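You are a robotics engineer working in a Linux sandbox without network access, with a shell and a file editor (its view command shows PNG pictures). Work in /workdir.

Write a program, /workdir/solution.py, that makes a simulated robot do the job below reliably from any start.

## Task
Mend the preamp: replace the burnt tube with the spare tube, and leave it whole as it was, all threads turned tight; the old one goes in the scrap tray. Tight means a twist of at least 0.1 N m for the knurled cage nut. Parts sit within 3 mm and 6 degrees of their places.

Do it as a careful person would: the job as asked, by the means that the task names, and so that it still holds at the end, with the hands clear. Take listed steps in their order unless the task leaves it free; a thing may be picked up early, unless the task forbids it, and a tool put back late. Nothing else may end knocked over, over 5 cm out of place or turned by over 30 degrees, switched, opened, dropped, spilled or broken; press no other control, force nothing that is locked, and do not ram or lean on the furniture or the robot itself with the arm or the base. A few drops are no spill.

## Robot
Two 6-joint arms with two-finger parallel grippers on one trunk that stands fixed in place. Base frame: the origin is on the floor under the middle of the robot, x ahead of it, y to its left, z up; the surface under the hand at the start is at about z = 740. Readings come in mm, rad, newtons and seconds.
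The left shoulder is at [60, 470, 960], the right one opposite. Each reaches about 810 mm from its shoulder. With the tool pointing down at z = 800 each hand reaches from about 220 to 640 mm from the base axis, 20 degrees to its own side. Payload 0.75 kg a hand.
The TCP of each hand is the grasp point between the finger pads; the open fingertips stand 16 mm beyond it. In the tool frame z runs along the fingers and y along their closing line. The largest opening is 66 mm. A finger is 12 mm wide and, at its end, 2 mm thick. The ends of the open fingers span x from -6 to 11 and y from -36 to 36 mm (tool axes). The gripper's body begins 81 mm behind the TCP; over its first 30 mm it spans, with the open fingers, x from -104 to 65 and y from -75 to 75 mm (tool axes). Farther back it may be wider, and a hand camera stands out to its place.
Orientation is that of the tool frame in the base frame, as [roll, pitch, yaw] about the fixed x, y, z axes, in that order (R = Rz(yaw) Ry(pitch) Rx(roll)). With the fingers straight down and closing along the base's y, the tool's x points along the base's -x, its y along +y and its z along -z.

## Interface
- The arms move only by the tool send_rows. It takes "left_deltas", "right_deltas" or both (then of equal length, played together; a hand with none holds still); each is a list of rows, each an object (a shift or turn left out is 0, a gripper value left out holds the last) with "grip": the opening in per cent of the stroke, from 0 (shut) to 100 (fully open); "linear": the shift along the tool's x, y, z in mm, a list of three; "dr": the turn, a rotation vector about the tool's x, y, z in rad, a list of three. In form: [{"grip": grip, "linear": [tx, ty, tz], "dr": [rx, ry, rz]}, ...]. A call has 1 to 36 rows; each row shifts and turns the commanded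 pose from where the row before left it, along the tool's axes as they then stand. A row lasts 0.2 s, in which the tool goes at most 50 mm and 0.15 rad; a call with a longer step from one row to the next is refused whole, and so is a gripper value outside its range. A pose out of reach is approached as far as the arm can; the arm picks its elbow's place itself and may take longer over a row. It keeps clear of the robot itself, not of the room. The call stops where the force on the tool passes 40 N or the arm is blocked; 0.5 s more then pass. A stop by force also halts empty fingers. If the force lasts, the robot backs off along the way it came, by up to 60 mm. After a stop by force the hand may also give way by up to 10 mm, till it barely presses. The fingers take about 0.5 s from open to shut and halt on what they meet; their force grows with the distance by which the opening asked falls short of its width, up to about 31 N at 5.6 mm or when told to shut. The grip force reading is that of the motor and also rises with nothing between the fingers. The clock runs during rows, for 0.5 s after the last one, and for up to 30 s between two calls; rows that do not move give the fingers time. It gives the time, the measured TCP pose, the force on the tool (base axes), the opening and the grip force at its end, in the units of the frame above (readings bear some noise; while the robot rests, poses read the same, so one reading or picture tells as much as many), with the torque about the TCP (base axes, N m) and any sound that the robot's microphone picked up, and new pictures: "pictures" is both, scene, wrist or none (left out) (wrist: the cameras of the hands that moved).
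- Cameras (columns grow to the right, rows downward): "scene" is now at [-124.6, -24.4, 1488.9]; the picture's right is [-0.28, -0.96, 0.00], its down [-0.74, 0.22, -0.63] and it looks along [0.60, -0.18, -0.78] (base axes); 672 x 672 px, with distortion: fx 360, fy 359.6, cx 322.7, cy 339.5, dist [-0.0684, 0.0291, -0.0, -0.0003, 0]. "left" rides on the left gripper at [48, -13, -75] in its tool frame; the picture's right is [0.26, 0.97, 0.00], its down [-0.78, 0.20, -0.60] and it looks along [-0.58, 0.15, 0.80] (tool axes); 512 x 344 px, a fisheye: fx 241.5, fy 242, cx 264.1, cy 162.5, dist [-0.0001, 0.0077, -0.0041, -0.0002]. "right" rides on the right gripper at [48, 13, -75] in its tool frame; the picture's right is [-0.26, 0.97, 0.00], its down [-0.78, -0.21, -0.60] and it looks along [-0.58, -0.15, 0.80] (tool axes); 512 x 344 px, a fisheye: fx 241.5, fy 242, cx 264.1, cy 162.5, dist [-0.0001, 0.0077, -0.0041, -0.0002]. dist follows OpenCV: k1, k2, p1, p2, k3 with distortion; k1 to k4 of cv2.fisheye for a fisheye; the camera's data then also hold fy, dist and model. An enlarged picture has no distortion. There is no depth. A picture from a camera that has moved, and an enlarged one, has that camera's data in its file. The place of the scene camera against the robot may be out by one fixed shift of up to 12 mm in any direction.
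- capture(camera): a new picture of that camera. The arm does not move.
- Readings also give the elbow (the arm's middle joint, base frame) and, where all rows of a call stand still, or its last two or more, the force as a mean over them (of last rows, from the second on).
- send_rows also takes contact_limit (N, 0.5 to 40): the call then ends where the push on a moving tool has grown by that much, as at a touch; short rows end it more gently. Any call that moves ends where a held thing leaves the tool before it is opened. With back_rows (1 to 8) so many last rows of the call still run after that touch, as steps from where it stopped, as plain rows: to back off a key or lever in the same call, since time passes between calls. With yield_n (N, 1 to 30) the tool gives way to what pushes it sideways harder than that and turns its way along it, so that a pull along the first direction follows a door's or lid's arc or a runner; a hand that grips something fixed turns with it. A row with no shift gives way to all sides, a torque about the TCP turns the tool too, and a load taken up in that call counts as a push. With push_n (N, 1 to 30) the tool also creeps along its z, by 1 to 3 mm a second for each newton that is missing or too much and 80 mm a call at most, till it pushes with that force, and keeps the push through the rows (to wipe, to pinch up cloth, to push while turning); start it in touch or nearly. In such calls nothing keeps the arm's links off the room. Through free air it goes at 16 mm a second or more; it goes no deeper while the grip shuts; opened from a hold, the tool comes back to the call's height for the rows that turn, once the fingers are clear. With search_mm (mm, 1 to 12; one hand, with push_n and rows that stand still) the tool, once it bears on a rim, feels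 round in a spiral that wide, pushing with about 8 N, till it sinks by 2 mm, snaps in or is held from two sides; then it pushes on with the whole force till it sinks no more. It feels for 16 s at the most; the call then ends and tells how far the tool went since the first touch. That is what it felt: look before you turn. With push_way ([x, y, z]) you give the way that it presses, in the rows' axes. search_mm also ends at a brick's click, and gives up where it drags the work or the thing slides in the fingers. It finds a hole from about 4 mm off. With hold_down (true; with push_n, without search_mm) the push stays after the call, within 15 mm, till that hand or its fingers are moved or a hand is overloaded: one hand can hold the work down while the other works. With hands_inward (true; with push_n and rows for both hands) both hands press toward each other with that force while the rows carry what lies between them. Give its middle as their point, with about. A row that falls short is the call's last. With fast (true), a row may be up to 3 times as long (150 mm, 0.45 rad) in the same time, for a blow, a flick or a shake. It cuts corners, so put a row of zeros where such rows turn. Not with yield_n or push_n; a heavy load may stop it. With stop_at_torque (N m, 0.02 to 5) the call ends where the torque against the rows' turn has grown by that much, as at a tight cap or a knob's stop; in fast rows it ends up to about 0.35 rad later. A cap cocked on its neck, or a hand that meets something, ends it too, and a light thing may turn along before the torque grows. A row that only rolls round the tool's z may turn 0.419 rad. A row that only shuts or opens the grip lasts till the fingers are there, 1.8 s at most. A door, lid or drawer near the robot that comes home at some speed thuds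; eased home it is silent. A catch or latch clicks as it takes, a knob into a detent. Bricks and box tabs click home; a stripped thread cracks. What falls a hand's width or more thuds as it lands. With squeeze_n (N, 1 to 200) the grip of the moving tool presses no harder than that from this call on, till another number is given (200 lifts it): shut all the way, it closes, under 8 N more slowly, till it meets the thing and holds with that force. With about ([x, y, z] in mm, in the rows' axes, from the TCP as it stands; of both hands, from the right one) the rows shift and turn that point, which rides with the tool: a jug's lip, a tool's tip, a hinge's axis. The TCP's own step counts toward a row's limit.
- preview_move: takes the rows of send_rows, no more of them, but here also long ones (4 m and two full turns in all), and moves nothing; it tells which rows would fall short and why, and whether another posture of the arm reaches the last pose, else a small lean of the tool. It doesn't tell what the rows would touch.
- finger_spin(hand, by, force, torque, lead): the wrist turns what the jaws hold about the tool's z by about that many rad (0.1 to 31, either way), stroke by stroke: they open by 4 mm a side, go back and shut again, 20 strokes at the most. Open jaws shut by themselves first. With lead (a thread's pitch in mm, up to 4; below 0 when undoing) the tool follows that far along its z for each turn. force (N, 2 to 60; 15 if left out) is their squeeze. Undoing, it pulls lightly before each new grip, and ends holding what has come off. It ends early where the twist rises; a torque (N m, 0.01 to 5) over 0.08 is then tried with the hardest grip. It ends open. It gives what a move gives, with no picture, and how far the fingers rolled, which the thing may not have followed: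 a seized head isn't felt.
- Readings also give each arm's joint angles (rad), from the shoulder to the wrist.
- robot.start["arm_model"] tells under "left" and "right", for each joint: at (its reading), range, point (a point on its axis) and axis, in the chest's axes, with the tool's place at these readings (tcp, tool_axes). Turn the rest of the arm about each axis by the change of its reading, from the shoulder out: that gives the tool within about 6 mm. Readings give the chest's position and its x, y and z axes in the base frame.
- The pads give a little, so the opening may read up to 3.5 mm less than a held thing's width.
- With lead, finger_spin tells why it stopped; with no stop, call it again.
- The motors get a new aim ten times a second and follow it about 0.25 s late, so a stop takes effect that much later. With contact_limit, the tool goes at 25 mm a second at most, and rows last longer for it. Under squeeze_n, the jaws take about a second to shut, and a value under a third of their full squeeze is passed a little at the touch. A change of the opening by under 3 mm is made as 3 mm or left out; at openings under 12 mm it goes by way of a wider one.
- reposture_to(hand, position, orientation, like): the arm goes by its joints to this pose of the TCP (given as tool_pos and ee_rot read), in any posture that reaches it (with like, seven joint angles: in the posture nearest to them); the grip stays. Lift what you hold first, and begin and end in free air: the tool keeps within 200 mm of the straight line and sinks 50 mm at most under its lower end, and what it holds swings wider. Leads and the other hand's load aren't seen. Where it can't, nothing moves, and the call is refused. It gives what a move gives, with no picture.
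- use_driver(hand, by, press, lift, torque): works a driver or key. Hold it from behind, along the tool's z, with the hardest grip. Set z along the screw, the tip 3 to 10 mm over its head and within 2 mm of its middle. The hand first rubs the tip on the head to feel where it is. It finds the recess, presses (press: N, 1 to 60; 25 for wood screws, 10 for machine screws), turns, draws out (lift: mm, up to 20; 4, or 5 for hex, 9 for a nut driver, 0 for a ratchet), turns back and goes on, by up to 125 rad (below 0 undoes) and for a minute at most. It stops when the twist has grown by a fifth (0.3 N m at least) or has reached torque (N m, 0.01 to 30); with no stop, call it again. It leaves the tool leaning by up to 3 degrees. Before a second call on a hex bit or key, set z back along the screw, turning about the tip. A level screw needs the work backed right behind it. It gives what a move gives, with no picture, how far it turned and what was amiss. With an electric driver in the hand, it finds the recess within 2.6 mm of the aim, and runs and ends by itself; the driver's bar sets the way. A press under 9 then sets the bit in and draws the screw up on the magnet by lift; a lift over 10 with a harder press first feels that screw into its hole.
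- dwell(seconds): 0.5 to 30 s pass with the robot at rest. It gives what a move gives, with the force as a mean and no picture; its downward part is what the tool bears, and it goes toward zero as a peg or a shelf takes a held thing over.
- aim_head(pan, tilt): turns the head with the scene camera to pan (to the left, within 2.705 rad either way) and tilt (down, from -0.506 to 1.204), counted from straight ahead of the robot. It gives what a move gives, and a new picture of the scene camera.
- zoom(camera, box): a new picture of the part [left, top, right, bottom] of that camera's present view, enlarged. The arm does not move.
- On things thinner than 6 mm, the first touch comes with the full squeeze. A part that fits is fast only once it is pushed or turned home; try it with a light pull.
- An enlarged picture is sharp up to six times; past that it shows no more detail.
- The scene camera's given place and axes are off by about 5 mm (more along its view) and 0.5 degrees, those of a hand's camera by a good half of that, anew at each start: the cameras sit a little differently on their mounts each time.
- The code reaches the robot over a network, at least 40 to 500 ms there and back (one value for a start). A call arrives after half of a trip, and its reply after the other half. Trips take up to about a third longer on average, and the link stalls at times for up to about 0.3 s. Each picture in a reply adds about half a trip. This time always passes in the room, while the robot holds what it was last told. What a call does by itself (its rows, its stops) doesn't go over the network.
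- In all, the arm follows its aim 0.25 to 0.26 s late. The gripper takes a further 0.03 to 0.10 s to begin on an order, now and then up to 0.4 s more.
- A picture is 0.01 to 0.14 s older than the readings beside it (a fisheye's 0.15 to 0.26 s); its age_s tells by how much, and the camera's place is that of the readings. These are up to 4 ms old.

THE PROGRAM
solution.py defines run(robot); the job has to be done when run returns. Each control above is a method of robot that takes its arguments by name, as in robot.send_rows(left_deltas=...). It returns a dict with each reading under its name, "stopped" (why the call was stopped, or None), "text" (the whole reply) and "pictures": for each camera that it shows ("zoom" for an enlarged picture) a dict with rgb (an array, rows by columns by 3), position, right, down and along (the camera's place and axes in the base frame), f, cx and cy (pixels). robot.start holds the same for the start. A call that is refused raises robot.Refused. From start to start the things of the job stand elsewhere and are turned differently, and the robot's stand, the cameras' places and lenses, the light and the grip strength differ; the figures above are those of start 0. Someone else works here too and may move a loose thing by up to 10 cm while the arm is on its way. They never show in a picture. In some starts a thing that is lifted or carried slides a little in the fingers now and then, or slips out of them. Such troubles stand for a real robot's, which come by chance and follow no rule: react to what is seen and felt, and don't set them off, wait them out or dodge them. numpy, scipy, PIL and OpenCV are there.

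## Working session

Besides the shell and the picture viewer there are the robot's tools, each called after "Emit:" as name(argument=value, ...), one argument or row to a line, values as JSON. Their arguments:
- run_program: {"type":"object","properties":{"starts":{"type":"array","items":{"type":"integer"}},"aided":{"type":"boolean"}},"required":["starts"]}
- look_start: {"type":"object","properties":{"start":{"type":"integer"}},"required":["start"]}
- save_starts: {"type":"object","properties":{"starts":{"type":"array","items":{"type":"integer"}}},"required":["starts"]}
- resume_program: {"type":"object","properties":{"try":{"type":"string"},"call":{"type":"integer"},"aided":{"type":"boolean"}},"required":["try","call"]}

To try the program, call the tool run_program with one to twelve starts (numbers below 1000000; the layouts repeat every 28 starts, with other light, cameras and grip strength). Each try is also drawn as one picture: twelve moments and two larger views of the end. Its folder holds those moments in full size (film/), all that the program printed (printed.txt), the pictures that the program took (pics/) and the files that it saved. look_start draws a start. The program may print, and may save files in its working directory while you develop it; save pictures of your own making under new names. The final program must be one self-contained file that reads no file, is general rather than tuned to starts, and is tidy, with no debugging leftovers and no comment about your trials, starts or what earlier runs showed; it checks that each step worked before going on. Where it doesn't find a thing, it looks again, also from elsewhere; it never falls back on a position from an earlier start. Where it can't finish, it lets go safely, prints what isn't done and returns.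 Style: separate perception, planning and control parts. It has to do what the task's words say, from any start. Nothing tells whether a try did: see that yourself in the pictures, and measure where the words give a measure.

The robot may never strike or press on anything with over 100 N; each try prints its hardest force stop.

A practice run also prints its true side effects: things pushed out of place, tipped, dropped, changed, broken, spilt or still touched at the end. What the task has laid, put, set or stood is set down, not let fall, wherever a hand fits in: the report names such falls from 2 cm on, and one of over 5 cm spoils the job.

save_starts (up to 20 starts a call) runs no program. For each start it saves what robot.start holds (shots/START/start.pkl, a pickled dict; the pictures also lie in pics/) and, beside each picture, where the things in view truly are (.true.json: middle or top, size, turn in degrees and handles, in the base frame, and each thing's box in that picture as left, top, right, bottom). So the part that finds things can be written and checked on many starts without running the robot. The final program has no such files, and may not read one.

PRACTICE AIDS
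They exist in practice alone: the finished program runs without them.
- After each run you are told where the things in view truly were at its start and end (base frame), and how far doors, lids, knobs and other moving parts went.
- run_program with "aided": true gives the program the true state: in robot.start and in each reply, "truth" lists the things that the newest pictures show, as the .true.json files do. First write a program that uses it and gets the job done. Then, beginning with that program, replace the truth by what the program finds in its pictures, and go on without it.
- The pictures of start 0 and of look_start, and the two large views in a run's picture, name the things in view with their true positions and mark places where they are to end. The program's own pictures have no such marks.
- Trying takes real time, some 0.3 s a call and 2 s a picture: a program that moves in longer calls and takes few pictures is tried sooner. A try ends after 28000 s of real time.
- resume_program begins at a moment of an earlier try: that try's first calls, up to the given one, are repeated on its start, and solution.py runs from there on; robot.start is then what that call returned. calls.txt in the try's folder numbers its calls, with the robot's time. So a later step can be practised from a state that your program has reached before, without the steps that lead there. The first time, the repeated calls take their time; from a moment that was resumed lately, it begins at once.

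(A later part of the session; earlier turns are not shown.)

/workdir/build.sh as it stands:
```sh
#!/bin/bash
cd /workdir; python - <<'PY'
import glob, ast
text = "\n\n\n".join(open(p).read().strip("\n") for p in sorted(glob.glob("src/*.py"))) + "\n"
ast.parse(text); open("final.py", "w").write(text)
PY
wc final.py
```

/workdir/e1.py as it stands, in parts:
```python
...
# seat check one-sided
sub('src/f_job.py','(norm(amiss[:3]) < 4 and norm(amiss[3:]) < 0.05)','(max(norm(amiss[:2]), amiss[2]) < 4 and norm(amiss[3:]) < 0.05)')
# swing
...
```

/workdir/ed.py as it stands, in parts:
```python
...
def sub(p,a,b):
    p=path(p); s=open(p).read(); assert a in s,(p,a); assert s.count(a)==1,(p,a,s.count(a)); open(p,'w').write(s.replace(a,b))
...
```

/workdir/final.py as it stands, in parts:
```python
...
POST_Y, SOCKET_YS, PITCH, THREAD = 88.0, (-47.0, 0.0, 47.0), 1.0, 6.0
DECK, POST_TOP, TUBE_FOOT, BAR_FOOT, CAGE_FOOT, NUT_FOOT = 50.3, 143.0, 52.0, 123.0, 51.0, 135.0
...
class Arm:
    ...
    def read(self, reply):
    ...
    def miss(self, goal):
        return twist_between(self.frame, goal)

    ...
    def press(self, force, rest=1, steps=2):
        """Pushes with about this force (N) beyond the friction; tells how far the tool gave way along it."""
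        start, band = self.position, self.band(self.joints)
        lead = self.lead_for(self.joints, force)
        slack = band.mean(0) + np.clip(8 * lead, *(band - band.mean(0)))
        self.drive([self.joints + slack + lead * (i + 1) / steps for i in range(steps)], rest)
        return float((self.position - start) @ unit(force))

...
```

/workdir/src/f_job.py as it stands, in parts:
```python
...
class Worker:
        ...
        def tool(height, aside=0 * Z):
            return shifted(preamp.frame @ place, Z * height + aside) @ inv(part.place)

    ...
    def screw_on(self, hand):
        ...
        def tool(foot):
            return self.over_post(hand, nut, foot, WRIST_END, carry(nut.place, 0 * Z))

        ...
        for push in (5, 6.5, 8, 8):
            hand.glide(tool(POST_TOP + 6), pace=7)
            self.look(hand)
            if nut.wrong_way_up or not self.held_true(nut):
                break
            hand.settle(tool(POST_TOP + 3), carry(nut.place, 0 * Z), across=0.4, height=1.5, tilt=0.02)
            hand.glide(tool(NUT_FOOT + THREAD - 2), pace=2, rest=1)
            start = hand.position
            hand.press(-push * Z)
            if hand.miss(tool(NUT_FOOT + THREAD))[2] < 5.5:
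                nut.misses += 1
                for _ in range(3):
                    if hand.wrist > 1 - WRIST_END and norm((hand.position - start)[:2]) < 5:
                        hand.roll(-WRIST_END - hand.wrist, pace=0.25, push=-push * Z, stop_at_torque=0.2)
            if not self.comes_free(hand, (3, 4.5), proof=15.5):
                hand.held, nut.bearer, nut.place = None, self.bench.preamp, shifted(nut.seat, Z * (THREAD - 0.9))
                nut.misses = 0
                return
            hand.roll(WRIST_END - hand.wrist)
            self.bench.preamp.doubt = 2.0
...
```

```bash
cd /workdir && sed -n 480,620p runs/058_start426/log.txt | cut -c1-230
```

```text
  #537 t858 glide True miss [-0.6  0.2  0.4] [0.1 0.2 0.4] F [ 14.7 -11.6  -8.3]
   fit#539 fitted n=49 s=0.50 [-1.1  0.2 -0.5] [ 0.1 -5.   1.2]
      wide n=57 s=0.66 [-0.7 -0.2 -2.7] [  0.4 -38.8   8. ]
  #539 t859 measure_hold True open 18.1 [left nut: est-true [ 7.   0.3 -4. ] tilt 51.3/90 yaw 167.4/91.0 true [328.0, 106.0, 795.0]]
  #540 t868 go left [326. 192. 803.] miss [-1.1  0.7 -1. ] [0.3 0.1 0.2] q [0.78 0.46 1.84 0.   0.95 0.2 ]
   fit#542 fitted n=58 s=0.54 [ 0.  -0.1  0.1] [0. 0. 0.]
      wide n=49 s=0.77 [ 2.6 -0.8 -2.9] [-19.7 -34.1   0.1]
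  #542 t869 measure_hold True open 18.1 [left nut: est-true [ 3.1 -1.1 -1.8] tilt 39.7/141 yaw -30.0/-106.0 true [332.0, 194.0, 790.0]]
  #543 t873 glide True miss [ 1.2 -1.9  0.4] [ 0.1  0.4 -0.4] F [-14.1  12.1   4.7]
  #544 t874 glide True miss [-1.   0.6  0.9] [-0.3 -0.2 -0.1] F [-13.8  13.7   5.7]
  #546 t877 glide True miss [-0.4  1.7 -0.6] [0.4 0.  0. ] F [ 14.2 -12.8  -7.5]
===== fasten left nut
CHECKPOINT 546 call 546 t 877.3
  #548 t878 plan_carry left nut l 0.5: [321. 194. 756.] lean 0 az -180 camdn e1.9 r-0.0 -> [320.  75. 756.] lean 0 az -180 camdn e1.5 r-0.0
  #550 t884 go left [321. 194. 811.] miss [-0.8  1.1 -2.3] [-0.3 -0.4  0.1] q [ 0.8   0.39  1.92 -0.03  0.86  0.04]
   fit#552 lay_by_picture n=91 s=0.71 [-0.5 -1.   2.2] [0.4 0.2 0. ]
   fit#552 lay_by_picture n=91 s=0.72 [1.5 1.  2.3] [ 0.4  0.2 -0. ]
   fit#552 register n=91 s=0.68 [ 0.3 -0.2  1.4] [ 0.  0. -0.]
  #552 t885 locate True [left nut: est-true [ 2.  -0.4  0. ] tilt 0.0/180 yaw -29.9/-102.0 true [327.0, 195.0, 746.0]]
  #553 t886 glide True miss [ 2.6 -1.6  0.5] [-0.1  0.2 -0.1] F [ 3.4 -2.4  4.7]
   fit#555 register n=93 s=0.62 [ 0.2 -0.2  0.4] [ 0.  0. -0.]
  #555 t888 locate True [left nut: est-true [ 2.1 -0.5  0. ] tilt 0.0/180 yaw -29.9/-102.0 true [327.0, 195.0, 746.0]]
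  #556 t890 glide True miss [-0.3  0.2  0.4] [-0.1  0.2 -0.2] F [-7.1  7.8  5.6]
  #556 t890 settle [-0.3  0.2  0.4] [-0.1  0.2 -0.2]
  #557 t891 clasp open 18.8 sq 33.5 [left nut: est-true [ 2.1 -0.5  0. ] tilt 0.0/180 yaw -29.9/-102.0 true [327.0, 195.0, 746.0]]
  #558 t893 glide True miss [-0.2 -1.9  0.1] [-0.1  0.  -0.2] F [-1.7 -1.4 -9.4]
   fit#560 fitted n=53 s=0.84 [ 0.9 -0.5 -2.1] [-0.2 -0.2  0. ]
  #560 t894 measure_hold True open 18.8 [left nut: est-true [ 2.4 -0.2 -1.8] tilt 0.5/180 yaw -40.9/-102.0 true [328.0, 196.0, 793.0]]
  #561 t902 go left [448.  47. 928.] miss [-0.8  2.6  2.4] [-0.3 -0.   0.1] q [ 0.83  0.84  0.7  -0.04  1.51  2.8 ]
   fit#563 fitted n=54 s=0.88 [-0.1  0.2 -0. ] [-0.4 -0.2 -0. ]
  #563 t903 measure_hold True open 18.8 [left nut: est-true [-0.4 -0.3 -0.9] tilt 6.3/175 yaw 115.0/54.0 true [458.0, 46.0, 913.0]]
   fit#564 register n=265 s=0.79 [ 0.1 -0.1  0.8] [-0.  -0.   0.2]
  #565 t905 glide True miss [ 1.5 -0.5  3.8] [-0.1 -0.3 -0.1] F [-7.2  6.6  0.1]
   fit#567 fitted n=56 s=0.95 [-0.  0. -0.] [-0.1  0.1 -0. ]
  #567 t906 measure_hold True open 18.8 [left nut: est-true [-0.3  0.1 -2.1] tilt 4.5/176 yaw 115.3/55.0 true [456.0, 48.0, 893.0]]
   fit#568 register n=228 s=0.78 [-0.1 -0.2 -0.1] [-0.  -0.   0.1]
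  #575 t915 settle [ 0.3 -0.7  2.5] [ 0.3  0.5 -0. ]
  #576 t916 glide True miss [ 1.2 -0.8  1.4] [-0.1 -0.4 -0.1] F [-21.1  22.   -4.6]
  #577 t918 press [-0. -0. -5.] -> 3.4 open 18.8 F [-3.6  5.  10.3]
  #578 t919 press [0. 0. 3.] -> 11.4 open 18.8 F [ 10.6 -10.7  -3.2]
  #579 t920 roll -0.00 -> 2.80 open 18.8 T 0.04 pos [447.74  47.51 901.89]
  #580 t921 glide True miss [-0.2  0.  -1. ] [0.1 0.2 0. ] F [ 7.2 -5.9 -5.4]
   fit#582 fitted n=56 s=0.93 [ 0. -0.  0.] [0.3 0.2 0. ]
  #582 t922 measure_hold True open 18.8 [left nut: est-true [-0.5  0.7 -1.3] tilt 4.6/177 yaw 115.2/54.0 true [458.0, 47.0, 898.0]]
   fit#583 register n=245 s=0.79 [-0.1  0.1  0.1] [-0.  0.  0.]
  #590 t931 settle [ 1.5 -0.9  2.5] [-0.2 -0.3  0.1]
  #591 t933 glide True miss [-0.  -0.6  2.3] [-0.3 -0.4 -0.3] F [-21.8  22.1  -2.1]
  #592 t934 press [-0.  -0.  -6.5] -> 2.5 open 18.6 F [ 2.4 -2.8 17.2]
  #593 t935 press [0. 0. 3.] -> 11.9 open 18.6 F [ 3.3 -2.8 -6.2]
  #594 t936 roll -0.00 -> 2.80 open 18.6 T 0.07 pos [450.1   45.44 904.2 ]
  #595 t937 glide True miss [-0.4 -0.6 -1.8] [-0.1  0.1  0.2] F [ 22.8 -24.4   1.6]
   fit#597 fitted n=56 s=0.93 [ 0. -0. -0.] [0.5 0.2 0. ]
  #597 t939 measure_hold True open 18.6 [left nut: est-true [-0.5 -0.3 -1. ] tilt 3.8/178 yaw 115.0/54.0 true [458.0, 49.0, 898.0]]
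   fit#598 register n=242 s=0.79 [-0.1 -0.4  0.3] [-0.1  0.   0. ]
  #605 t947 settle [-1.1  1.2 -1.3] [-0.5 -0.4 -0. ]
  #606 t949 glide True miss [ 0.6 -0.2 -2.2] [0.4 0.3 0. ] F [ 23.8 -25.1   1.1]
  #607 t950 press [-0. -0. -8.] -> 7.2 open 18.6 F [ 4.5 -0.8 14.5]
  #608 t952 press [0. 0. 3.] -> 5.1 open 18.6 F [ -2.8   2.  -10.2]
  #609 t953 press [0. 0. 3.] -> 17.1 open 18.6 F [ 20.9 -21.2   1.1]
  #610 t954 roll -0.01 -> 2.81 open 18.6 T -0.05 pos [450.79  43.57 913.79]
  #611 t956 glide True miss [ 0.2  1.3 -1.9] [ 0.4  0.3 -0.1] F [-7.1  6.   0.9]
   fit#613 fitted n=56 s=0.92 [ 0.  -0.   0.1] [0.5 0.3 0. ]
  #613 t957 measure_hold True open 18.6 [left nut: est-true [-1.1  0.1 -1.2] tilt 3.8/178 yaw 115.2/53.0 true [458.0, 46.0, 898.0]]
   fit#614 register n=249 s=0.79 [-0.1  0.   0.5] [-0.  0.  0.]
  #621 t965 settle [ 0.5 -0.3  2.3] [-0.   0.1 -0. ]
  #622 t967 glide True miss [ 1.  -1.3 -0.6] [ 0.  -0.1 -0.1] F [-18.2  17.1  -2.1]
  #623 t968 press [-0. -0. -8.] -> 5.8 open 18.6 F [-10.2  11.9  11. ]
  #624 t970 press [0. 0. 3.] -> 10.7 open 18.6 F [-0.9  1.4 -8.1]
  #625 t971 press [0. 0. 3.] -> 11.5 open 18.6 F [-2.7  1.7 -8.4]
  #626 t972 roll 0.00 -> 2.80 open 18.6 T -0.02 pos [454.18  42.   916.23]
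  #627 t978 go left [320.  76. 802.] miss [0.5 1.  1. ] [-0.1 -0.3  0.2] q [ 0.97  0.64  1.5  -0.    1.02  1.44]
   fit#629 fitted n=55 s=0.86 [ 0.1  0.1 -0.3] [ 0.2 -0.5 -0. ]
  #629 t979 measure_hold True open 18.6 [left nut: est-true [ 1.8 -0.3 -1.6] tilt 0.4/179 yaw 29.8/-32.0 true [326.0, 77.0, 790.0]]
  #630 t981 glide True miss [-0.9 -2.5 -0.8] [-0.2  0.2 -0.1] F [ 1.8 -3.6  5. ]
  #631 t983 glide True miss [ 0.7  0.3 -0.1] [ 0.  0. -0.] F [-6.7 11.5  7.8]
  #633 t986 glide True miss [-0.7 -0.7  0.4] [-0.1  0.2  0.2] F [-0.4  1.6 -8.1]
Setback while trying to screw the left nut tight: the thread of the left nut does not take.
===== recover
CHECKPOINT 633 call 633 t 986.0
  #634 t991 go left [ 250.  550. 1080.] miss [-1.4  2.  -1.2] [-0.4  0.3 -0.1] q [-0.35 -0.47  1.95 -0.04  1.68 -0.39]
   fit#638 find_preamp n=889 s=0.75 [0.2 6.3 0.1] [0.2 0.2 0.1]
  #638 t993 find_preamp True [448.  -41.5 740. ] yaw 0.07 offset [-8.35 -1.4   0.  ] fix [-11.    4.7   3.4] [-0.4 -0.8  0. ]
===== fasten left nut
CHECKPOINT 638 call 638 t 993.2
  #639 t993 plan_carry left nut l 0.7: [319.  75. 756.] lean 0 az -180 camdn e1.5 r-0.0 -> [320. 165. 756.] lean 0 az -180 camdn e1.9 r-0.0
  #641 t1002 go left [319.  75. 811.] miss [2.2 2.1 0.8] [ 0.3 -0.1 -0.2] q [ 0.99  0.63  1.5  -0.03  1.04 -0.69]
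   fit#643 lay_by_picture n=90 s=0.79 [-0.4  0.1  0.5] [0.  0.2 0.1]
   fit#643 lay_by_picture n=90 s=0.79 [ 1.6 -1.9  0.5] [0.  0.2 0.1]
   fit#643 register n=90 s=0.78 [ 0.  -0.1  0.3] [0.  0.  0.1]
  #643 t1003 locate True 
  #644 t1004 glide True miss [ 1.4 -0.7 -0.5] [-0.  -0.  -0.1] F [ 2.  -3.9  4.6]
   fit#646 register n=93 s=0.71 [-0.2  0.1  0.5] [ 0.  0. -0.]
  #646 t1006 locate True 
  #647 t1008 glide True miss [-0.6  0.9 -1.3] [ 0.  -0.2 -0.1] F [-6.7 10.5  5.4]
  #648 t1009 settle [-0.4  0.2 -0. ] [-0.2 -0.3 -0.1]
  #649 t1010 clasp open 18.5 sq 33.1 [left nut: est-true [2.2 0.1 0. ] tilt 0.0/180 yaw 30.2/-31.0 true [325.0, 77.0, 746.0]]
  #650 t1012 glide True miss [ 1.1  0.7 -2.7] [ 0.2  0.3 -0. ] F [-0.6 -1.7 -9. ]
   fit#652 fitted n=54 s=0.79 [-0.1 -0.9 -0.9] [-0.3  0.  -0. ]
  #652 t1014 measure_hold True open 18.5 [left nut: est-true [ 1.1 -0.6 -1.8] tilt 0.6/179 yaw -93.5/-31.0 true [325.0, 75.0, 795.0]]
  #654 t1024 go left [447.  47. 928.] miss [-3.6  1.8  2. ] [0.1 0.2 0.1] q [ 0.83  0.86  0.66 -0.04  1.53  2.8 ]
   fit#656 fitted n=53 s=0.86 [-0.1  0.  -0.2] [-0.4 -0.1  0. ]
  #656 t1025 measure_hold True open 18.5 [left nut: est-true [-0.5 -0.4 -0.3] tilt 5.9/175 yaw 114.9/177.0 true [460.0, 47.0, 915.0]]
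   fit#657 register n=276 s=0.77 [ 0.9 -1.   0.5] [-0.   0.1 -0.2]
  #658 t1027 glide True miss [ 3.6 -1.3  4.3] [-0.5 -0.7  0.1] F [-0.7  2.5  3. ]
   fit#660 fitted n=52 s=0.95 [-0.1  0.1 -0.2] [-0.2  0.1  0. ]
  #660 t1028 measure_hold True open 18.5 [left nut: est-true [-0.  -0.2 -0.8] tilt 3.8/177 yaw 115.0/177.0 true [453.0, 49.0, 891.0]]
   fit#661 register n=224 s=0.78 [-0.  -0.1 -0. ] [-0. -0.  0.]
  #668 t1036 settle [-1.2  0.9 -4.5] [0.4 0.3 0. ]
  #669 t1039 glide True miss [ 1.   1.6 -2.6] [0.2 0.4 0.1] F [ 15.5 -17.7  13.5]
  #670 t1040 press [-0. -0. -5.] -> -0.2 open 18.2 F [-7.6  8.2 10.3]
  #671 t1047 roll -5.60 -> -2.80 open 18.1 T -0.11 pos [446.31  42.77 898.86]
  #672 t1049 press [0. 0. 3.] -> 13.9 open 18.1 F [ 15.  -15.5  -1.1]
  #673 t1052 roll 5.60 -> 2.79 open 18.1 T 0.01 pos [450.38  38.63 914.55]
  #674 t1054 glide True miss [ 0.4 -1.3  0.5] [-0.3 -0.2 -0.1] F [-8.8  8.6  0.5]
   fit#676 fitted n=54 s=0.95 [-0.4  0.5  0.3] [0.5 0.1 0. ]
  #676 t1055 measure_hold True open 18.1 [left nut: est-true [-0.6 -0.3 -1.3] tilt 3.7/178 yaw 115.3/-176.0 true [457.0, 50.0, 895.0]]
   fit#677 register n=228 s=0.75 [-0.3 -0.   0.5] [-0.  -0.  -0.1]
  #679 t1058 settle [-0.2  0.2 -1.1] [ 0.1 -0.2  0.3]
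  #680 t1060 glide True miss [-0.3 -0.4 -2.3] [ 0.3  0.2 -0. ] F [ 2.3 -1.5  6.8]
  #681 t1061 press [-0.  -0.  -6.5] -> 7.3 open 18.1 F [-6.3  6.1  8.7]
  #682 t1062 press [0. 0. 3.] -> 17.3 open 18.1 F [ 18.1 -20.3   0. ]
  #683 t1064 roll 0.00 -> 2.80 open 18.1 T 0.01 pos [453.38  41.29 910.24]
  #684 t1065 glide True miss [-0.4  1.5 -2. ] [0.1 0.1 0.1] F [-9.2  9.5  0.1]
   fit#686 fitted n=55 s=0.95 [-0. -0. -0.] [0.5 0.2 0. ]
  #686 t1066 measure_hold True open 18.1 [left nut: est-true [-0.7 -0.1 -1.2] tilt 4.0/178 yaw 115.1/-176.0 true [458.0, 46.0, 898.0]]
   fit#687 register n=254 s=0.79 [ 0.3 -0.   0.2] [-0.   0.   0.1]
  #689 t1077 go left [320. 167. 802.] miss [-0.8  1.9 -6. ] [ 0.5  0.8 -0.1] q [ 0.86  0.44  1.84 -0.05  0.88 -0.74]
   fit#691 fitted n=55 s=0.84 [-0.1 -0.1 -0. ] [-0.4  0.1 -0. ]
  #691 t1078 measure_hold True open 18.1 [left nut: est-true [ 2.1 -1.4 -1.8] tilt 1.1/178 yaw -89.9/-21.0 true [327.0, 166.0, 798.0]]
  #692 t1080 glide True miss [-0.5 -0.3 -0.9] [ 0.1  0.  -0. ] F [-7.   9.7  4.5]
  #693 t1082 glide True miss [-1.5  0.8 -0.5] [ 0.3  0.3 -0.3] F [-3.9  5.4  9.4]
  #695 t1085 glide True miss [0.4 1.1 0.5] [ 0.4 -0.   0.1] F [-1.9  2.5 -8.3]
Setback while trying to screw the left nut tight: the thread of the left nut does not take.
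===== recover
CHECKPOINT 695 call 695 t 1085.0
  #696 t1089 go left [ 250.  550. 1080.] miss [-1.3  2.4 -0.8] [-0.   0.7  0.1] q [-0.36 -0.48  1.95 -0.03  1.68 -0.39]
   fit#700 find_preamp n=890 s=0.75 [-0.  -5.4 -0. ] [0.  0.  0.1]
  #700 t1091 find_preamp True [447.93 -41.47 740.  ] yaw 0.07 offset [-8.35 -1.4   0.  ] fix [-11.5   4.9   2.9] [-0.4 -0.9  0. ]
===== fasten left nut
CHECKPOINT 700 call 700 t 1091.4
  #701 t1091 plan_carry left nut l 0.6: [322. 164. 756.] lean 0 az -180 camdn e1.9 r-0.0 -> [320.  75. 756.] lean 0 az -180 camdn e1.5 r-0.0
```

```bash
cd /workdir && python - <<'E'
from ed import *
sub('src/f_job.py','''            hand.press(-push * Z)
            if hand.miss(tool(NUT_FOOT + THREAD))[2] < 5.5:
                nut.misses += 1
                for _ in range(3):''','''            hand.press(-push * Z)
            nut.misses += 1
            if hand.miss(tool(NUT_FOOT + THREAD))[2] < 5.5:
                for _ in range(3):''')
E
./build.sh && cp final.py solution.py && awk 'length>120' final.py | head; python -c "
import ast,sys
exec(open('solution.py').read())
print('ok')"; python -m pyflakes solution.py 2>/dev/null | head; cp -r src src_v12
```

```text
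  2925  17078 144248 final.py
ok
```

Emit:
run_program(
  starts=[500,501,502,503,504,505,506,507,508,509,510,511],
)

```text
start 500: the program ran to its end; ended at 1048 s after 719 calls; force stops 0; side effects: none; picture: runs/059_start500/film.png
truly, at the start (base frame, mm): clamp bar middle [407.0, -40.0, 868.0], turned -90.0 degrees; tube cage middle [407.0, -40.0, 841.0], turned -90.0 degrees; left tube middle [407.0, 7.0, 830.0], turned -90.0 degrees; spare tube middle [314.0, 225.0, 754.0], turned -60.0 degrees; right tube middle [407.0, -87.0, 830.0], turned -90.0 degrees; knurled cage nut middle [407.0, 48.0, 881.0], turned -90.0 degrees; knurled cage nut middle [407.0, -128.0, 881.0], turned -90.0 degrees; burnt tube middle [407.0, -40.0, 830.0], turned -90.0 degrees; scrap tray top [398.0, -252.0, 744.0], turned -59.0 degrees; tube stand middle [288.0, 74.0, 749.0], turned -88.0 degrees; tube preamp middle [445.0, -40.0, 811.0], turned -90.0 degrees; scrap tray middle [398.0, -252.0, 753.0], turned -59.0 degrees; preamp leaflet middle [729.0, 75.0, 873.0], turned -108.0 degrees
truly, at the end (base frame, mm): clamp bar middle [406.0, -40.0, 868.0], turned -90.0 degrees; tube cage middle [407.0, -39.0, 841.0], turned -91.0 degrees; left tube middle [407.0, 8.0, 830.0], turned -90.0 degrees; spare tube middle [407.0, -39.0, 830.0], turned 156.0 degrees; right tube middle [407.0, -86.0, 830.0], turned -90.0 degrees; knurled cage nut middle [407.0, 49.0, 881.0], turned 71.0 degrees; knurled cage nut middle [406.0, -127.0, 881.0], turned -33.0 degrees; burnt tube middle [400.0, -244.0, 758.0], turned 28.0 degrees; scrap tray top [398.0, -252.0, 744.0], turned -59.0 degrees; purple t-shirt middle [442.0, 634.0, 766.0], its own corners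 (two of the hem, then the upper outer ends) [[460.0, 626.0, 741.0], [426.0, 685.0, 741.0], [404.0, 721.0, 745.0], [508.0, 561.0, 741.0]], the middle of its top edge [441.0, 749.0, 741.0], 24% lying open
Setback while trying to fit the clamp bar: the clamp bar is not where it was.
The preamp is mended.

start 501: the program ran to its end; ended at 1332 s after 752 calls; force stops 0; side effects: none; picture: runs/059_start501/film.png
truly, at the start (base frame, mm): clamp bar middle [407.0, 60.0, 868.0], turned -90.0 degrees; tube cage middle [407.0, 60.0, 841.0], turned -90.0 degrees; left tube middle [407.0, 107.0, 830.0], turned -90.0 degrees; spare tube middle [295.0, 371.0, 754.0], turned 21.0 degrees; right tube middle [407.0, 13.0, 830.0], turned -90.0 degrees; knurled cage nut middle [407.0, 148.0, 881.0], turned -90.0 degrees; knurled cage nut middle [407.0, -28.0, 881.0], turned -90.0 degrees; burnt tube middle [407.0, 60.0, 830.0], turned -90.0 degrees; scrap tray top [383.0, -164.0, 744.0], turned -83.0 degrees; scrap tray middle [383.0, -164.0, 753.0], turned -83.0 degrees; tube preamp middle [445.0, 60.0, 811.0], turned -90.0 degrees; tube stand middle [352.0, 246.0, 749.0], turned -110.0 degrees
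truly, at the end (base frame, mm): clamp bar middle [407.0, 60.0, 868.0], turned -91.0 degrees; tube cage middle [407.0, 61.0, 841.0], turned -91.0 degrees; left tube middle [407.0, 107.0, 830.0], turned -90.0 degrees; spare tube middle [407.0, 60.0, 830.0], turned 165.0 degrees; right tube middle [406.0, 13.0, 830.0], turned -90.0 degrees; knurled cage nut middle [407.0, 148.0, 881.0], turned -161.0 degrees; knurled cage nut middle [406.0, -28.0, 881.0], turned -38.0 degrees; burnt tube middle [383.0, -159.0, 758.0], turned -152.0 degrees; scrap tray top [383.0, -164.0, 744.0], turned -83.0 degrees; purple t-shirt middle [442.0, 734.0, 766.0], its own corners (two of the hem, then the upper outer ends) [[460.0, 726.0, 741.0], [426.0, 785.0, 741.0], [404.0, 821.0, 745.0], [508.0, 661.0, 741.0]], the middle of its top edge [442.0, 849.0, 741.0], 24% lying open
Setback while trying to take the right nut off: the right nut is not between the fingers.
The preamp is mended.

start 502: the program ran to its end; ended at 1166 s after 731 calls; force stops 0; side effects: none; picture: runs/059_start502/film.png
truly, at the start (base frame, mm): clamp bar middle [357.0, 110.0, 868.0], turned -90.0 degrees; tube cage middle [357.0, 110.0, 841.0], turned -90.0 degrees; left tube middle [357.0, 157.0, 830.0], turned -90.0 degrees; spare tube middle [334.0, 298.0, 754.0], turned 146.0 degrees; right tube middle [357.0, 63.0, 830.0], turned -90.0 degrees; knurled cage nut middle [357.0, 198.0, 881.0], turned -90.0 degrees; knurled cage nut middle [357.0, 22.0, 881.0], turned -90.0 degrees; burnt tube middle [357.0, 110.0, 830.0], turned -90.0 degrees; scrap tray top [390.0, -113.0, 744.0], turned -104.0 degrees; scrap tray middle [390.0, -113.0, 753.0], turned -104.0 degrees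; tube preamp middle [395.0, 110.0, 811.0], turned -90.0 degrees; tube stand middle [393.0, 383.0, 749.0], turned -81.0 degrees
truly, at the end (base frame, mm): clamp bar middle [356.0, 111.0, 868.0], turned -90.0 degrees; tube cage middle [357.0, 110.0, 841.0], turned -90.0 degrees; left tube middle [357.0, 158.0, 830.0], turned -90.0 degrees; spare tube middle [357.0, 111.0, 830.0], turned 154.0 degrees; right tube middle [357.0, 64.0, 830.0], turned -90.0 degrees; knurled cage nut middle [357.0, 199.0, 881.0], turned -42.0 degrees; knurled cage nut middle [356.0, 23.0, 881.0], turned -27.0 degrees; burnt tube middle [384.0, -108.0, 758.0], turned -180.0 degrees; scrap tray top [390.0, -113.0, 744.0], turned -104.0 degrees; tube stand middle [393.0, 383.0, 749.0], turned -81.0 degrees; purple t-shirt middle [392.0, 784.0, 766.0], its own corners (two of the hem, then the upper outer ends) [[410.0, 776.0, 741.0], [375.0, 835.0, 741.0], [354.0, 871.0, 745.0], [458.0, 711.0, 741.0]], the middle of its top edge [391.0, 899.0, 741.0], 24% lying open
The preamp is mended.

start 503: the program ran to its end; ended at 1168 s after 835 calls; force stops 0; side effects: none; picture: runs/059_start503/film.png
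truly, at the start (base frame, mm): clamp bar middle [457.0, 60.0, 868.0], turned -90.0 degrees; tube cage middle [457.0, 60.0, 841.0], turned -90.0 degrees; left tube middle [457.0, 107.0, 830.0], turned -90.0 degrees; spare tube middle [544.0, 241.0, 754.0], turned 1.0 degrees; right tube middle [457.0, 13.0, 830.0], turned -90.0 degrees; knurled cage nut middle [457.0, 148.0, 881.0], turned -90.0 degrees; knurled cage nut middle [457.0, -28.0, 881.0], turned -90.0 degrees; burnt tube middle [457.0, 60.0, 830.0], turned -90.0 degrees; scrap tray top [492.0, -179.0, 744.0], turned -113.0 degrees; tube stand middle [330.0, 287.0, 749.0], turned -111.0 degrees; tube preamp middle [495.0, 60.0, 811.0], turned -90.0 degrees; scrap tray middle [492.0, -179.0, 753.0], turned -113.0 degrees
truly, at the end (base frame, mm): clamp bar middle [457.0, 60.0, 868.0], turned -90.0 degrees; tube cage middle [456.0, 60.0, 841.0], turned -90.0 degrees; left tube middle [457.0, 107.0, 830.0], turned -90.0 degrees; spare tube middle [457.0, 60.0, 830.0], turned 154.0 degrees; right tube middle [457.0, 13.0, 830.0], turned -90.0 degrees; knurled cage nut middle [457.0, 148.0, 881.0], turned -74.0 degrees; knurled cage nut middle [457.0, -28.0, 881.0], turned 6.0 degrees; burnt tube middle [495.0, -177.0, 758.0], turned 177.0 degrees; scrap tray top [492.0, -178.0, 744.0], turned -113.0 degrees; tube stand middle [330.0, 287.0, 749.0], turned -111.0 degrees; purple t-shirt middle [492.0, 734.0, 766.0], its own corners (two of the hem, then the upper outer ends) [[510.0, 727.0, 741.0], [475.0, 785.0, 741.0], [454.0, 821.0, 745.0], [558.0, 661.0, 741.0]], the middle of its top edge [491.0, 849.0, 741.0], 24% lying open
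Setback while trying to fit the clamp bar: the clamp bar is not where it was.
The preamp is mended.

start 504: the program ran to its end; ended at 1388 s after 757 calls; force stops 1, the hardest at 40 N; side effects: none; picture: runs/059_start504/film.png
truly, at the start (base frame, mm): clamp bar middle [357.0, -40.0, 868.0], turned -90.0 degrees; tube cage middle [357.0, -40.0, 841.0], turned -90.0 degrees; left tube middle [357.0, 7.0, 830.0], turned -90.0 degrees; spare tube middle [206.0, 57.0, 754.0], turned 8.0 degrees; right tube middle [357.0, -87.0, 830.0], turned -90.0 degrees; knurled cage nut middle [357.0, 48.0, 881.0], turned -90.0 degrees; knurled cage nut middle [357.0, -128.0, 881.0], turned -90.0 degrees; burnt tube middle [357.0, -40.0, 830.0], turned -90.0 degrees; scrap tray top [463.0, -255.0, 744.0], turned -96.0 degrees; tube preamp middle [395.0, -40.0, 811.0], turned -90.0 degrees; tube stand middle [429.0, 227.0, 749.0], turned -117.0 degrees; scrap tray middle [463.0, -255.0, 753.0], turned -96.0 degrees; preamp leaflet middle [670.0, 56.0, 873.0], turned -102.0 degrees
truly, at the end (base frame, mm): clamp bar middle [357.0, -41.0, 868.0], turned -90.0 degrees; tube cage middle [357.0, -41.0, 841.0], turned -90.0 degrees; left tube middle [357.0, 7.0, 830.0], turned -90.0 degrees; spare tube middle [357.0, -40.0, 830.0], turned 142.0 degrees; right tube middle [356.0, -87.0, 830.0], turned -90.0 degrees; knurled cage nut middle [357.0, 48.0, 881.0], turned 100.0 degrees; knurled cage nut middle [356.0, -128.0, 881.0], turned 80.0 degrees; burnt tube middle [470.0, -250.0, 758.0], turned -9.0 degrees; scrap tray top [463.0, -255.0, 744.0], turned -96.0 degrees; purple t-shirt middle [392.0, 634.0, 766.0], its own corners (two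 of the hem, then the upper outer ends) [[410.0, 626.0, 741.0], [376.0, 685.0, 741.0], [354.0, 721.0, 745.0], [458.0, 561.0, 741.0]], the middle of its top edge [392.0, 749.0, 741.0], 24% lying open
Setback while trying to fit the spare tube: the spare tube is not where it was.
The preamp is mended.

start 505: the program ran to its end; ended at 1233 s after 709 calls; force stops 0; side effects: none; picture: runs/059_start505/film.png
truly, at the start (base frame, mm): clamp bar middle [407.0, 60.0, 868.0], turned -90.0 degrees; tube cage middle [407.0, 60.0, 841.0], turned -90.0 degrees; left tube middle [407.0, 107.0, 830.0], turned -90.0 degrees; spare tube middle [347.0, 368.0, 754.0], turned -138.0 degrees; right tube middle [407.0, 13.0, 830.0], turned -90.0 degrees; knurled cage nut middle [407.0, 148.0, 881.0], turned -90.0 degrees; knurled cage nut middle [407.0, -28.0, 881.0], turned -90.0 degrees; burnt tube middle [407.0, 60.0, 830.0], turned -90.0 degrees; scrap tray top [455.0, -174.0, 744.0], turned -77.0 degrees; tube preamp middle [445.0, 60.0, 811.0], turned -90.0 degrees; scrap tray middle [455.0, -174.0, 753.0], turned -77.0 degrees; tube stand middle [418.0, 239.0, 749.0], turned -53.0 degrees; preamp leaflet middle [717.0, 111.0, 873.0], turned -71.0 degrees
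truly, at the end (base frame, mm): clamp bar middle [407.0, 60.0, 868.0], turned -90.0 degrees; tube cage middle [407.0, 60.0, 841.0], turned -90.0 degrees; left tube middle [407.0, 107.0, 830.0], turned -90.0 degrees; spare tube middle [407.0, 60.0, 830.0], turned 142.0 degrees; right tube middle [407.0, 13.0, 830.0], turned -90.0 degrees; knurled cage nut middle [407.0, 148.0, 881.0], turned -90.0 degrees; knurled cage nut middle [407.0, -28.0, 881.0], turned -73.0 degrees; burnt tube middle [453.0, -170.0, 758.0], turned -160.0 degrees; scrap tray top [455.0, -174.0, 744.0], turned -77.0 degrees; purple t-shirt middle [442.0, 734.0, 766.0], its own corners (two of the hem, then the upper outer ends) [[460.0, 726.0, 741.0], [426.0, 785.0, 741.0], [404.0, 821.0, 745.0], [508.0, 661.0, 741.0]], the middle of its top edge [442.0, 849.0, 741.0], 24% lying open
The preamp is mended.

start 506: the program ran to its end; ended at 1257 s after 759 calls; force stops 0; side effects: none; picture: runs/059_start506/film.png
truly, at the start (base frame, mm): clamp bar middle [457.0, 60.0, 868.0], turned -90.0 degrees; tube cage middle [457.0, 60.0, 841.0], turned -90.0 degrees; left tube middle [457.0, 107.0, 830.0], turned -90.0 degrees; spare tube middle [440.0, 367.0, 754.0], turned 161.0 degrees; right tube middle [457.0, 13.0, 830.0], turned -90.0 degrees; knurled cage nut middle [457.0, 148.0, 881.0], turned -90.0 degrees; knurled cage nut middle [457.0, -28.0, 881.0], turned -90.0 degrees; burnt tube middle [457.0, 60.0, 830.0], turned -90.0 degrees; scrap tray top [490.0, -152.0, 744.0], turned -123.0 degrees; tube stand middle [424.0, 236.0, 749.0], turned -60.0 degrees; tube preamp middle [495.0, 60.0, 811.0], turned -90.0 degrees; scrap tray middle [490.0, -152.0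, 753.0], turned -123.0 degrees; preamp leaflet middle [736.0, 50.0, 873.0], turned -103.0 degrees
truly, at the end (base frame, mm): clamp bar middle [457.0, 60.0, 868.0], turned -90.0 degrees; tube cage middle [456.0, 61.0, 841.0], turned -90.0 degrees; left tube middle [457.0, 108.0, 830.0], turned -90.0 degrees; spare tube middle [456.0, 61.0, 830.0], turned 152.0 degrees; right tube middle [456.0, 14.0, 830.0], turned -90.0 degrees; knurled cage nut middle [457.0, 149.0, 881.0], turned -97.0 degrees; knurled cage nut middle [456.0, -27.0, 881.0], turned -7.0 degrees; burnt tube middle [489.0, -143.0, 758.0], turned 147.0 degrees; scrap tray top [490.0, -152.0, 744.0], turned -123.0 degrees; purple t-shirt middle [492.0, 734.0, 766.0], its own corners (two of the hem, then the upper outer ends) [[510.0, 727.0, 741.0], [475.0, 785.0, 741.0], [454.0, 821.0, 745.0], [558.0, 661.0, 741.0]], the middle of its top edge [491.0, 849.0, 741.0], 24% lying open
The preamp is mended.

start 507: the program ran to its end; ended at 1002 s after 710 calls; force stops 0; side effects: none; picture: runs/059_start507/film.png
truly, at the start (base frame, mm): clamp bar middle [457.0, 60.0, 868.0], turned -90.0 degrees; tube cage middle [457.0, 60.0, 841.0], turned -90.0 degrees; left tube middle [457.0, 107.0, 830.0], turned -90.0 degrees; spare tube middle [347.0, 64.0, 754.0], turned -9.0 degrees; right tube middle [457.0, 13.0, 830.0], turned -90.0 degrees; knurled cage nut middle [457.0, 148.0, 881.0], turned -90.0 degrees; knurled cage nut middle [457.0, -28.0, 881.0], turned -90.0 degrees; burnt tube middle [457.0, 60.0, 830.0], turned -90.0 degrees; scrap tray top [424.0, -205.0, 744.0], turned -52.0 degrees; tube stand middle [298.0, 246.0, 749.0], turned -87.0 degrees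; scrap tray middle [424.0, -205.0, 753.0], turned -52.0 degrees; tube preamp middle [495.0, 60.0, 811.0], turned -90.0 degrees
truly, at the end (base frame, mm): clamp bar middle [456.0, 60.0, 868.0], turned -90.0 degrees; tube cage middle [456.0, 61.0, 841.0], turned -90.0 degrees; left tube middle [457.0, 108.0, 830.0], turned -90.0 degrees; spare tube middle [457.0, 61.0, 830.0], turned 153.0 degrees; right tube middle [456.0, 14.0, 830.0], turned -90.0 degrees; knurled cage nut middle [457.0, 149.0, 881.0], turned 67.0 degrees; knurled cage nut middle [456.0, -27.0, 881.0], turned 1.0 degrees; burnt tube middle [427.0, -205.0, 758.0], turned -139.0 degrees; scrap tray top [424.0, -205.0, 744.0], turned -52.0 degrees; purple t-shirt middle [492.0, 734.0, 766.0], its own corners (two of the hem, then the upper outer ends) [[510.0, 727.0, 741.0], [475.0, 785.0, 741.0], [454.0, 821.0, 745.0], [558.0, 661.0, 741.0]], the middle of its top edge [491.0, 849.0, 741.0], 24% lying open
Setback while trying to screw the left nut tight: the left nut is not where it was.
The preamp is mended.

start 508: the program ran to its end; ended at 1400 s after 755 calls; force stops 0; side effects: none; picture: runs/059_start508/film.png
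truly, at the start (base frame, mm): clamp bar middle [407.0, 60.0, 868.0], turned -90.0 degrees; tube cage middle [407.0, 60.0, 841.0], turned -90.0 degrees; left tube middle [407.0, 107.0, 830.0], turned -90.0 degrees; spare tube middle [543.0, 279.0, 754.0], turned 82.0 degrees; right tube middle [407.0, 13.0, 830.0], turned -90.0 degrees; knurled cage nut middle [407.0, 148.0, 881.0], turned -90.0 degrees; knurled cage nut middle [407.0, -28.0, 881.0], turned -90.0 degrees; burnt tube middle [407.0, 60.0, 830.0], turned -90.0 degrees; scrap tray top [383.0, -178.0, 744.0], turned -68.0 degrees; tube stand middle [309.0, 214.0, 749.0], turned -88.0 degrees; tube preamp middle [445.0, 60.0, 811.0], turned -90.0 degrees; scrap tray middle [383.0, -178.0, 753.0], turned -68.0 degrees
truly, at the end (base frame, mm): clamp bar middle [407.0, 61.0, 868.0], turned -90.0 degrees; tube cage middle [406.0, 62.0, 841.0], turned -90.0 degrees; left tube middle [406.0, 109.0, 830.0], turned -90.0 degrees; spare tube middle [406.0, 62.0, 830.0], turned 155.0 degrees; right tube middle [406.0, 15.0, 830.0], turned -90.0 degrees; knurled cage nut middle [406.0, 150.0, 881.0], turned 43.0 degrees; knurled cage nut middle [407.0, -26.0, 881.0], turned -78.0 degrees; burnt tube middle [380.0, -177.0, 758.0], turned -154.0 degrees; scrap tray top [383.0, -178.0, 744.0], turned -68.0 degrees; purple t-shirt middle [442.0, 734.0, 766.0], its own corners (two of the hem, then the upper outer ends) [[460.0, 726.0, 741.0], [426.0, 785.0, 741.0], [404.0, 821.0, 745.0], [508.0, 661.0, 741.0]], the middle of its top edge [442.0, 849.0, 741.0], 24% lying open
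Setback while trying to screw the right nut tight: the right nut has slipped out of the fingers.
The preamp is mended.

start 509: the program ran to its end; ended at 1208 s after 710 calls; force stops 0; side effects: none; picture: runs/059_start509/film.png
truly, at the start (base frame, mm): clamp bar middle [407.0, 60.0, 868.0], turned -90.0 degrees; tube cage middle [407.0, 60.0, 841.0], turned -90.0 degrees; left tube middle [407.0, 107.0, 830.0], turned -90.0 degrees; spare tube middle [298.0, 188.0, 754.0], turned -137.0 degrees; right tube middle [407.0, 13.0, 830.0], turned -90.0 degrees; knurled cage nut middle [407.0, 148.0, 881.0], turned -90.0 degrees; knurled cage nut middle [407.0, -28.0, 881.0], turned -90.0 degrees; burnt tube middle [407.0, 60.0, 830.0], turned -90.0 degrees; scrap tray top [410.0, -167.0, 744.0], turned -86.0 degrees; tube stand middle [421.0, 244.0, 749.0], turned -77.0 degrees; tube preamp middle [445.0, 60.0, 811.0], turned -90.0 degrees; preamp leaflet middle [678.0, 165.0, 873.0], turned -91.0 degrees; scrap tray middle [410.0, -167.0, 753.0], turned -86.0 degrees
truly, at the end (base frame, mm): clamp bar middle [405.0, 60.0, 868.0], turned -90.0 degrees; tube cage middle [405.0, 62.0, 841.0], turned -90.0 degrees; left tube middle [406.0, 108.0, 830.0], turned -90.0 degrees; spare tube middle [406.0, 61.0, 830.0], turned 153.0 degrees; right tube middle [406.0, 14.0, 830.0], turned -90.0 degrees; knurled cage nut middle [406.0, 149.0, 881.0], turned -6.0 degrees; knurled cage nut middle [406.0, -27.0, 881.0], turned 174.0 degrees; burnt tube middle [405.0, -159.0, 758.0], turned -171.0 degrees; scrap tray top [410.0, -167.0, 744.0], turned -86.0 degrees; purple t-shirt middle [442.0, 734.0, 766.0], its own corners (two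 of the hem, then the upper outer ends) [[460.0, 726.0, 741.0], [425.0, 785.0, 741.0], [404.0, 821.0, 745.0], [508.0, 661.0, 741.0]], the middle of its top edge [441.0, 849.0, 741.0], 24% lying open
The preamp is mended.

start 510: the program ran to its end; ended at 1121 s after 708 calls; force stops 2, the hardest at 40 N; side effects: none; picture: runs/059_start510/film.png
truly, at the start (base frame, mm): clamp bar middle [457.0, -40.0, 868.0], turned -90.0 degrees; tube cage middle [457.0, -40.0, 841.0], turned -90.0 degrees; left tube middle [457.0, 7.0, 830.0], turned -90.0 degrees; spare tube middle [301.0, -60.0, 754.0], turned -73.0 degrees; right tube middle [457.0, -87.0, 830.0], turned -90.0 degrees; knurled cage nut middle [457.0, 48.0, 881.0], turned -90.0 degrees; knurled cage nut middle [457.0, -128.0, 881.0], turned -90.0 degrees; burnt tube middle [457.0, -40.0, 830.0], turned -90.0 degrees; scrap tray top [430.0, -237.0, 744.0], turned -85.0 degrees; tube preamp middle [495.0, -40.0, 811.0], turned -90.0 degrees; tube stand middle [430.0, 232.0, 749.0], turned -105.0 degrees; scrap tray middle [430.0, -237.0, 753.0], turned -85.0 degrees
truly, at the end (base frame, mm): clamp bar middle [456.0, -40.0, 868.0], turned -90.0 degrees; tube cage middle [456.0, -39.0, 841.0], turned -90.0 degrees; left tube middle [456.0, 7.0, 830.0], turned -90.0 degrees; spare tube middle [456.0, -40.0, 830.0], turned 162.0 degrees; right tube middle [456.0, -87.0, 830.0], turned -90.0 degrees; knurled cage nut middle [457.0, 48.0, 881.0], turned -23.0 degrees; knurled cage nut middle [456.0, -128.0, 881.0], turned -32.0 degrees; burnt tube middle [433.0, -230.0, 758.0], turned -3.0 degrees; scrap tray top [430.0, -237.0, 744.0], turned -85.0 degrees; purple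 t-shirt middle [492.0, 634.0, 766.0], its own corners (two of the hem, then the upper outer ends) [[510.0, 626.0, 741.0], [476.0, 685.0, 741.0], [454.0, 721.0, 745.0], [558.0, 561.0, 741.0]], the middle of its top edge [492.0, 749.0, 741.0], 24% lying open
Setback while trying to fit the cage: the cage cannot be put in as it is held.
The preamp is mended.

start 511: the program ran to its end; ended at 971 s after 659 calls; force stops 0; side effects: none; picture: runs/059_start511/film.png
truly, at the start (base frame, mm): clamp bar middle [407.0, 10.0, 868.0], turned -90.0 degrees; tube cage middle [407.0, 10.0, 841.0], turned -90.0 degrees; left tube middle [407.0, 57.0, 830.0], turned -90.0 degrees; spare tube middle [325.0, 94.0, 754.0], turned 169.0 degrees; right tube middle [407.0, -37.0, 830.0], turned -90.0 degrees; knurled cage nut middle [407.0, 98.0, 881.0], turned -90.0 degrees; knurled cage nut middle [407.0, -78.0, 881.0], turned -90.0 degrees; burnt tube middle [407.0, 10.0, 830.0], turned -90.0 degrees; scrap tray top [412.0, -220.0, 744.0], turned -93.0 degrees; tube preamp middle [445.0, 10.0, 811.0], turned -90.0 degrees; scrap tray middle [412.0, -220.0, 753.0], turned -93.0 degrees; tube stand middle [348.0, 245.0, 749.0], turned -67.0 degrees; preamp leaflet middle [693.0, 41.0, 873.0], turned -100.0 degrees
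truly, at the end (base frame, mm): clamp bar middle [406.0, 10.0, 868.0], turned -90.0 degrees; tube cage middle [406.0, 10.0, 841.0], turned -90.0 degrees; left tube middle [407.0, 57.0, 830.0], turned -90.0 degrees; spare tube middle [406.0, 10.0, 830.0], turned 152.0 degrees; right tube middle [406.0, -37.0, 830.0], turned -90.0 degrees; knurled cage nut middle [407.0, 98.0, 881.0], turned -40.0 degrees; knurled cage nut middle [406.0, -78.0, 881.0], turned -35.0 degrees; burnt tube middle [417.0, -218.0, 758.0], turned 6.0 degrees; scrap tray top [412.0, -220.0, 744.0], turned -93.0 degrees; purple t-shirt middle [442.0, 684.0, 766.0], its own corners (two of the hem, then the upper outer ends) [[460.0, 676.0, 741.0], [426.0, 735.0, 741.0], [404.0, 771.0, 745.0], [508.0, 611.0, 741.0]], the middle of its top edge [442.0, 799.0, 741.0], 24% lying open
The preamp is mended.
```

View /workdir/runs/059_start508/film.png

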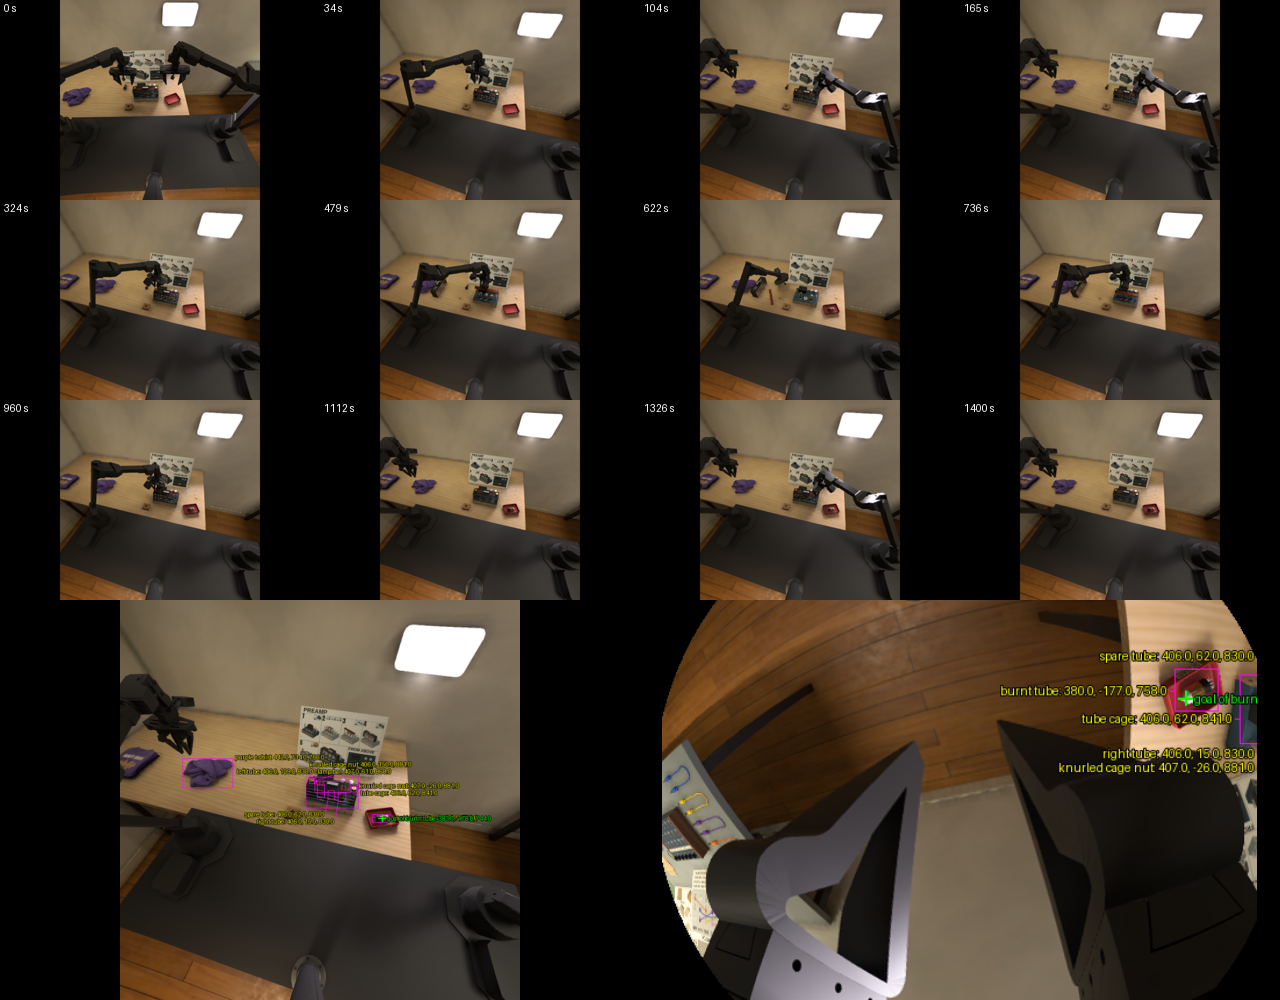

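```bash
cd /workdir && ls runs/059_start508 | head; tail -25 runs/059_start508/calls.txt | cut -c1-260; cat runs/059_start508/printed.txt
```

```text
calls.txt
film
film.png
pics
printed.txt
solution.py
731 1360.5 s send_rows
732 1362.0 s send_rows
733 1363.6 s send_rows
734 1365.3 s send_rows
735 1367.0 s send_rows
736 1368.2 s send_rows
737 1369.6 s dwell
738 1370.2 s capture
739 1372.8 s send_rows
740 1374.2 s send_rows
741 1375.5 s send_rows
742 1376.8 s send_rows
743 1378.1 s send_rows
744 1379.5 s send_rows
745 1380.8 s send_rows
746 1382.4 s send_rows
747 1384.0 s send_rows
748 1385.5 s send_rows
749 1387.1 s send_rows
750 1388.6 s send_rows
751 1390.4 s send_rows
752 1392.2 s send_rows
753 1393.6 s dwell
754 1394.0 s capture
755 1399.7 s send_rows
Setback while trying to screw the right nut tight: the right nut has slipped out of the fingers.
The preamp is mended.
```

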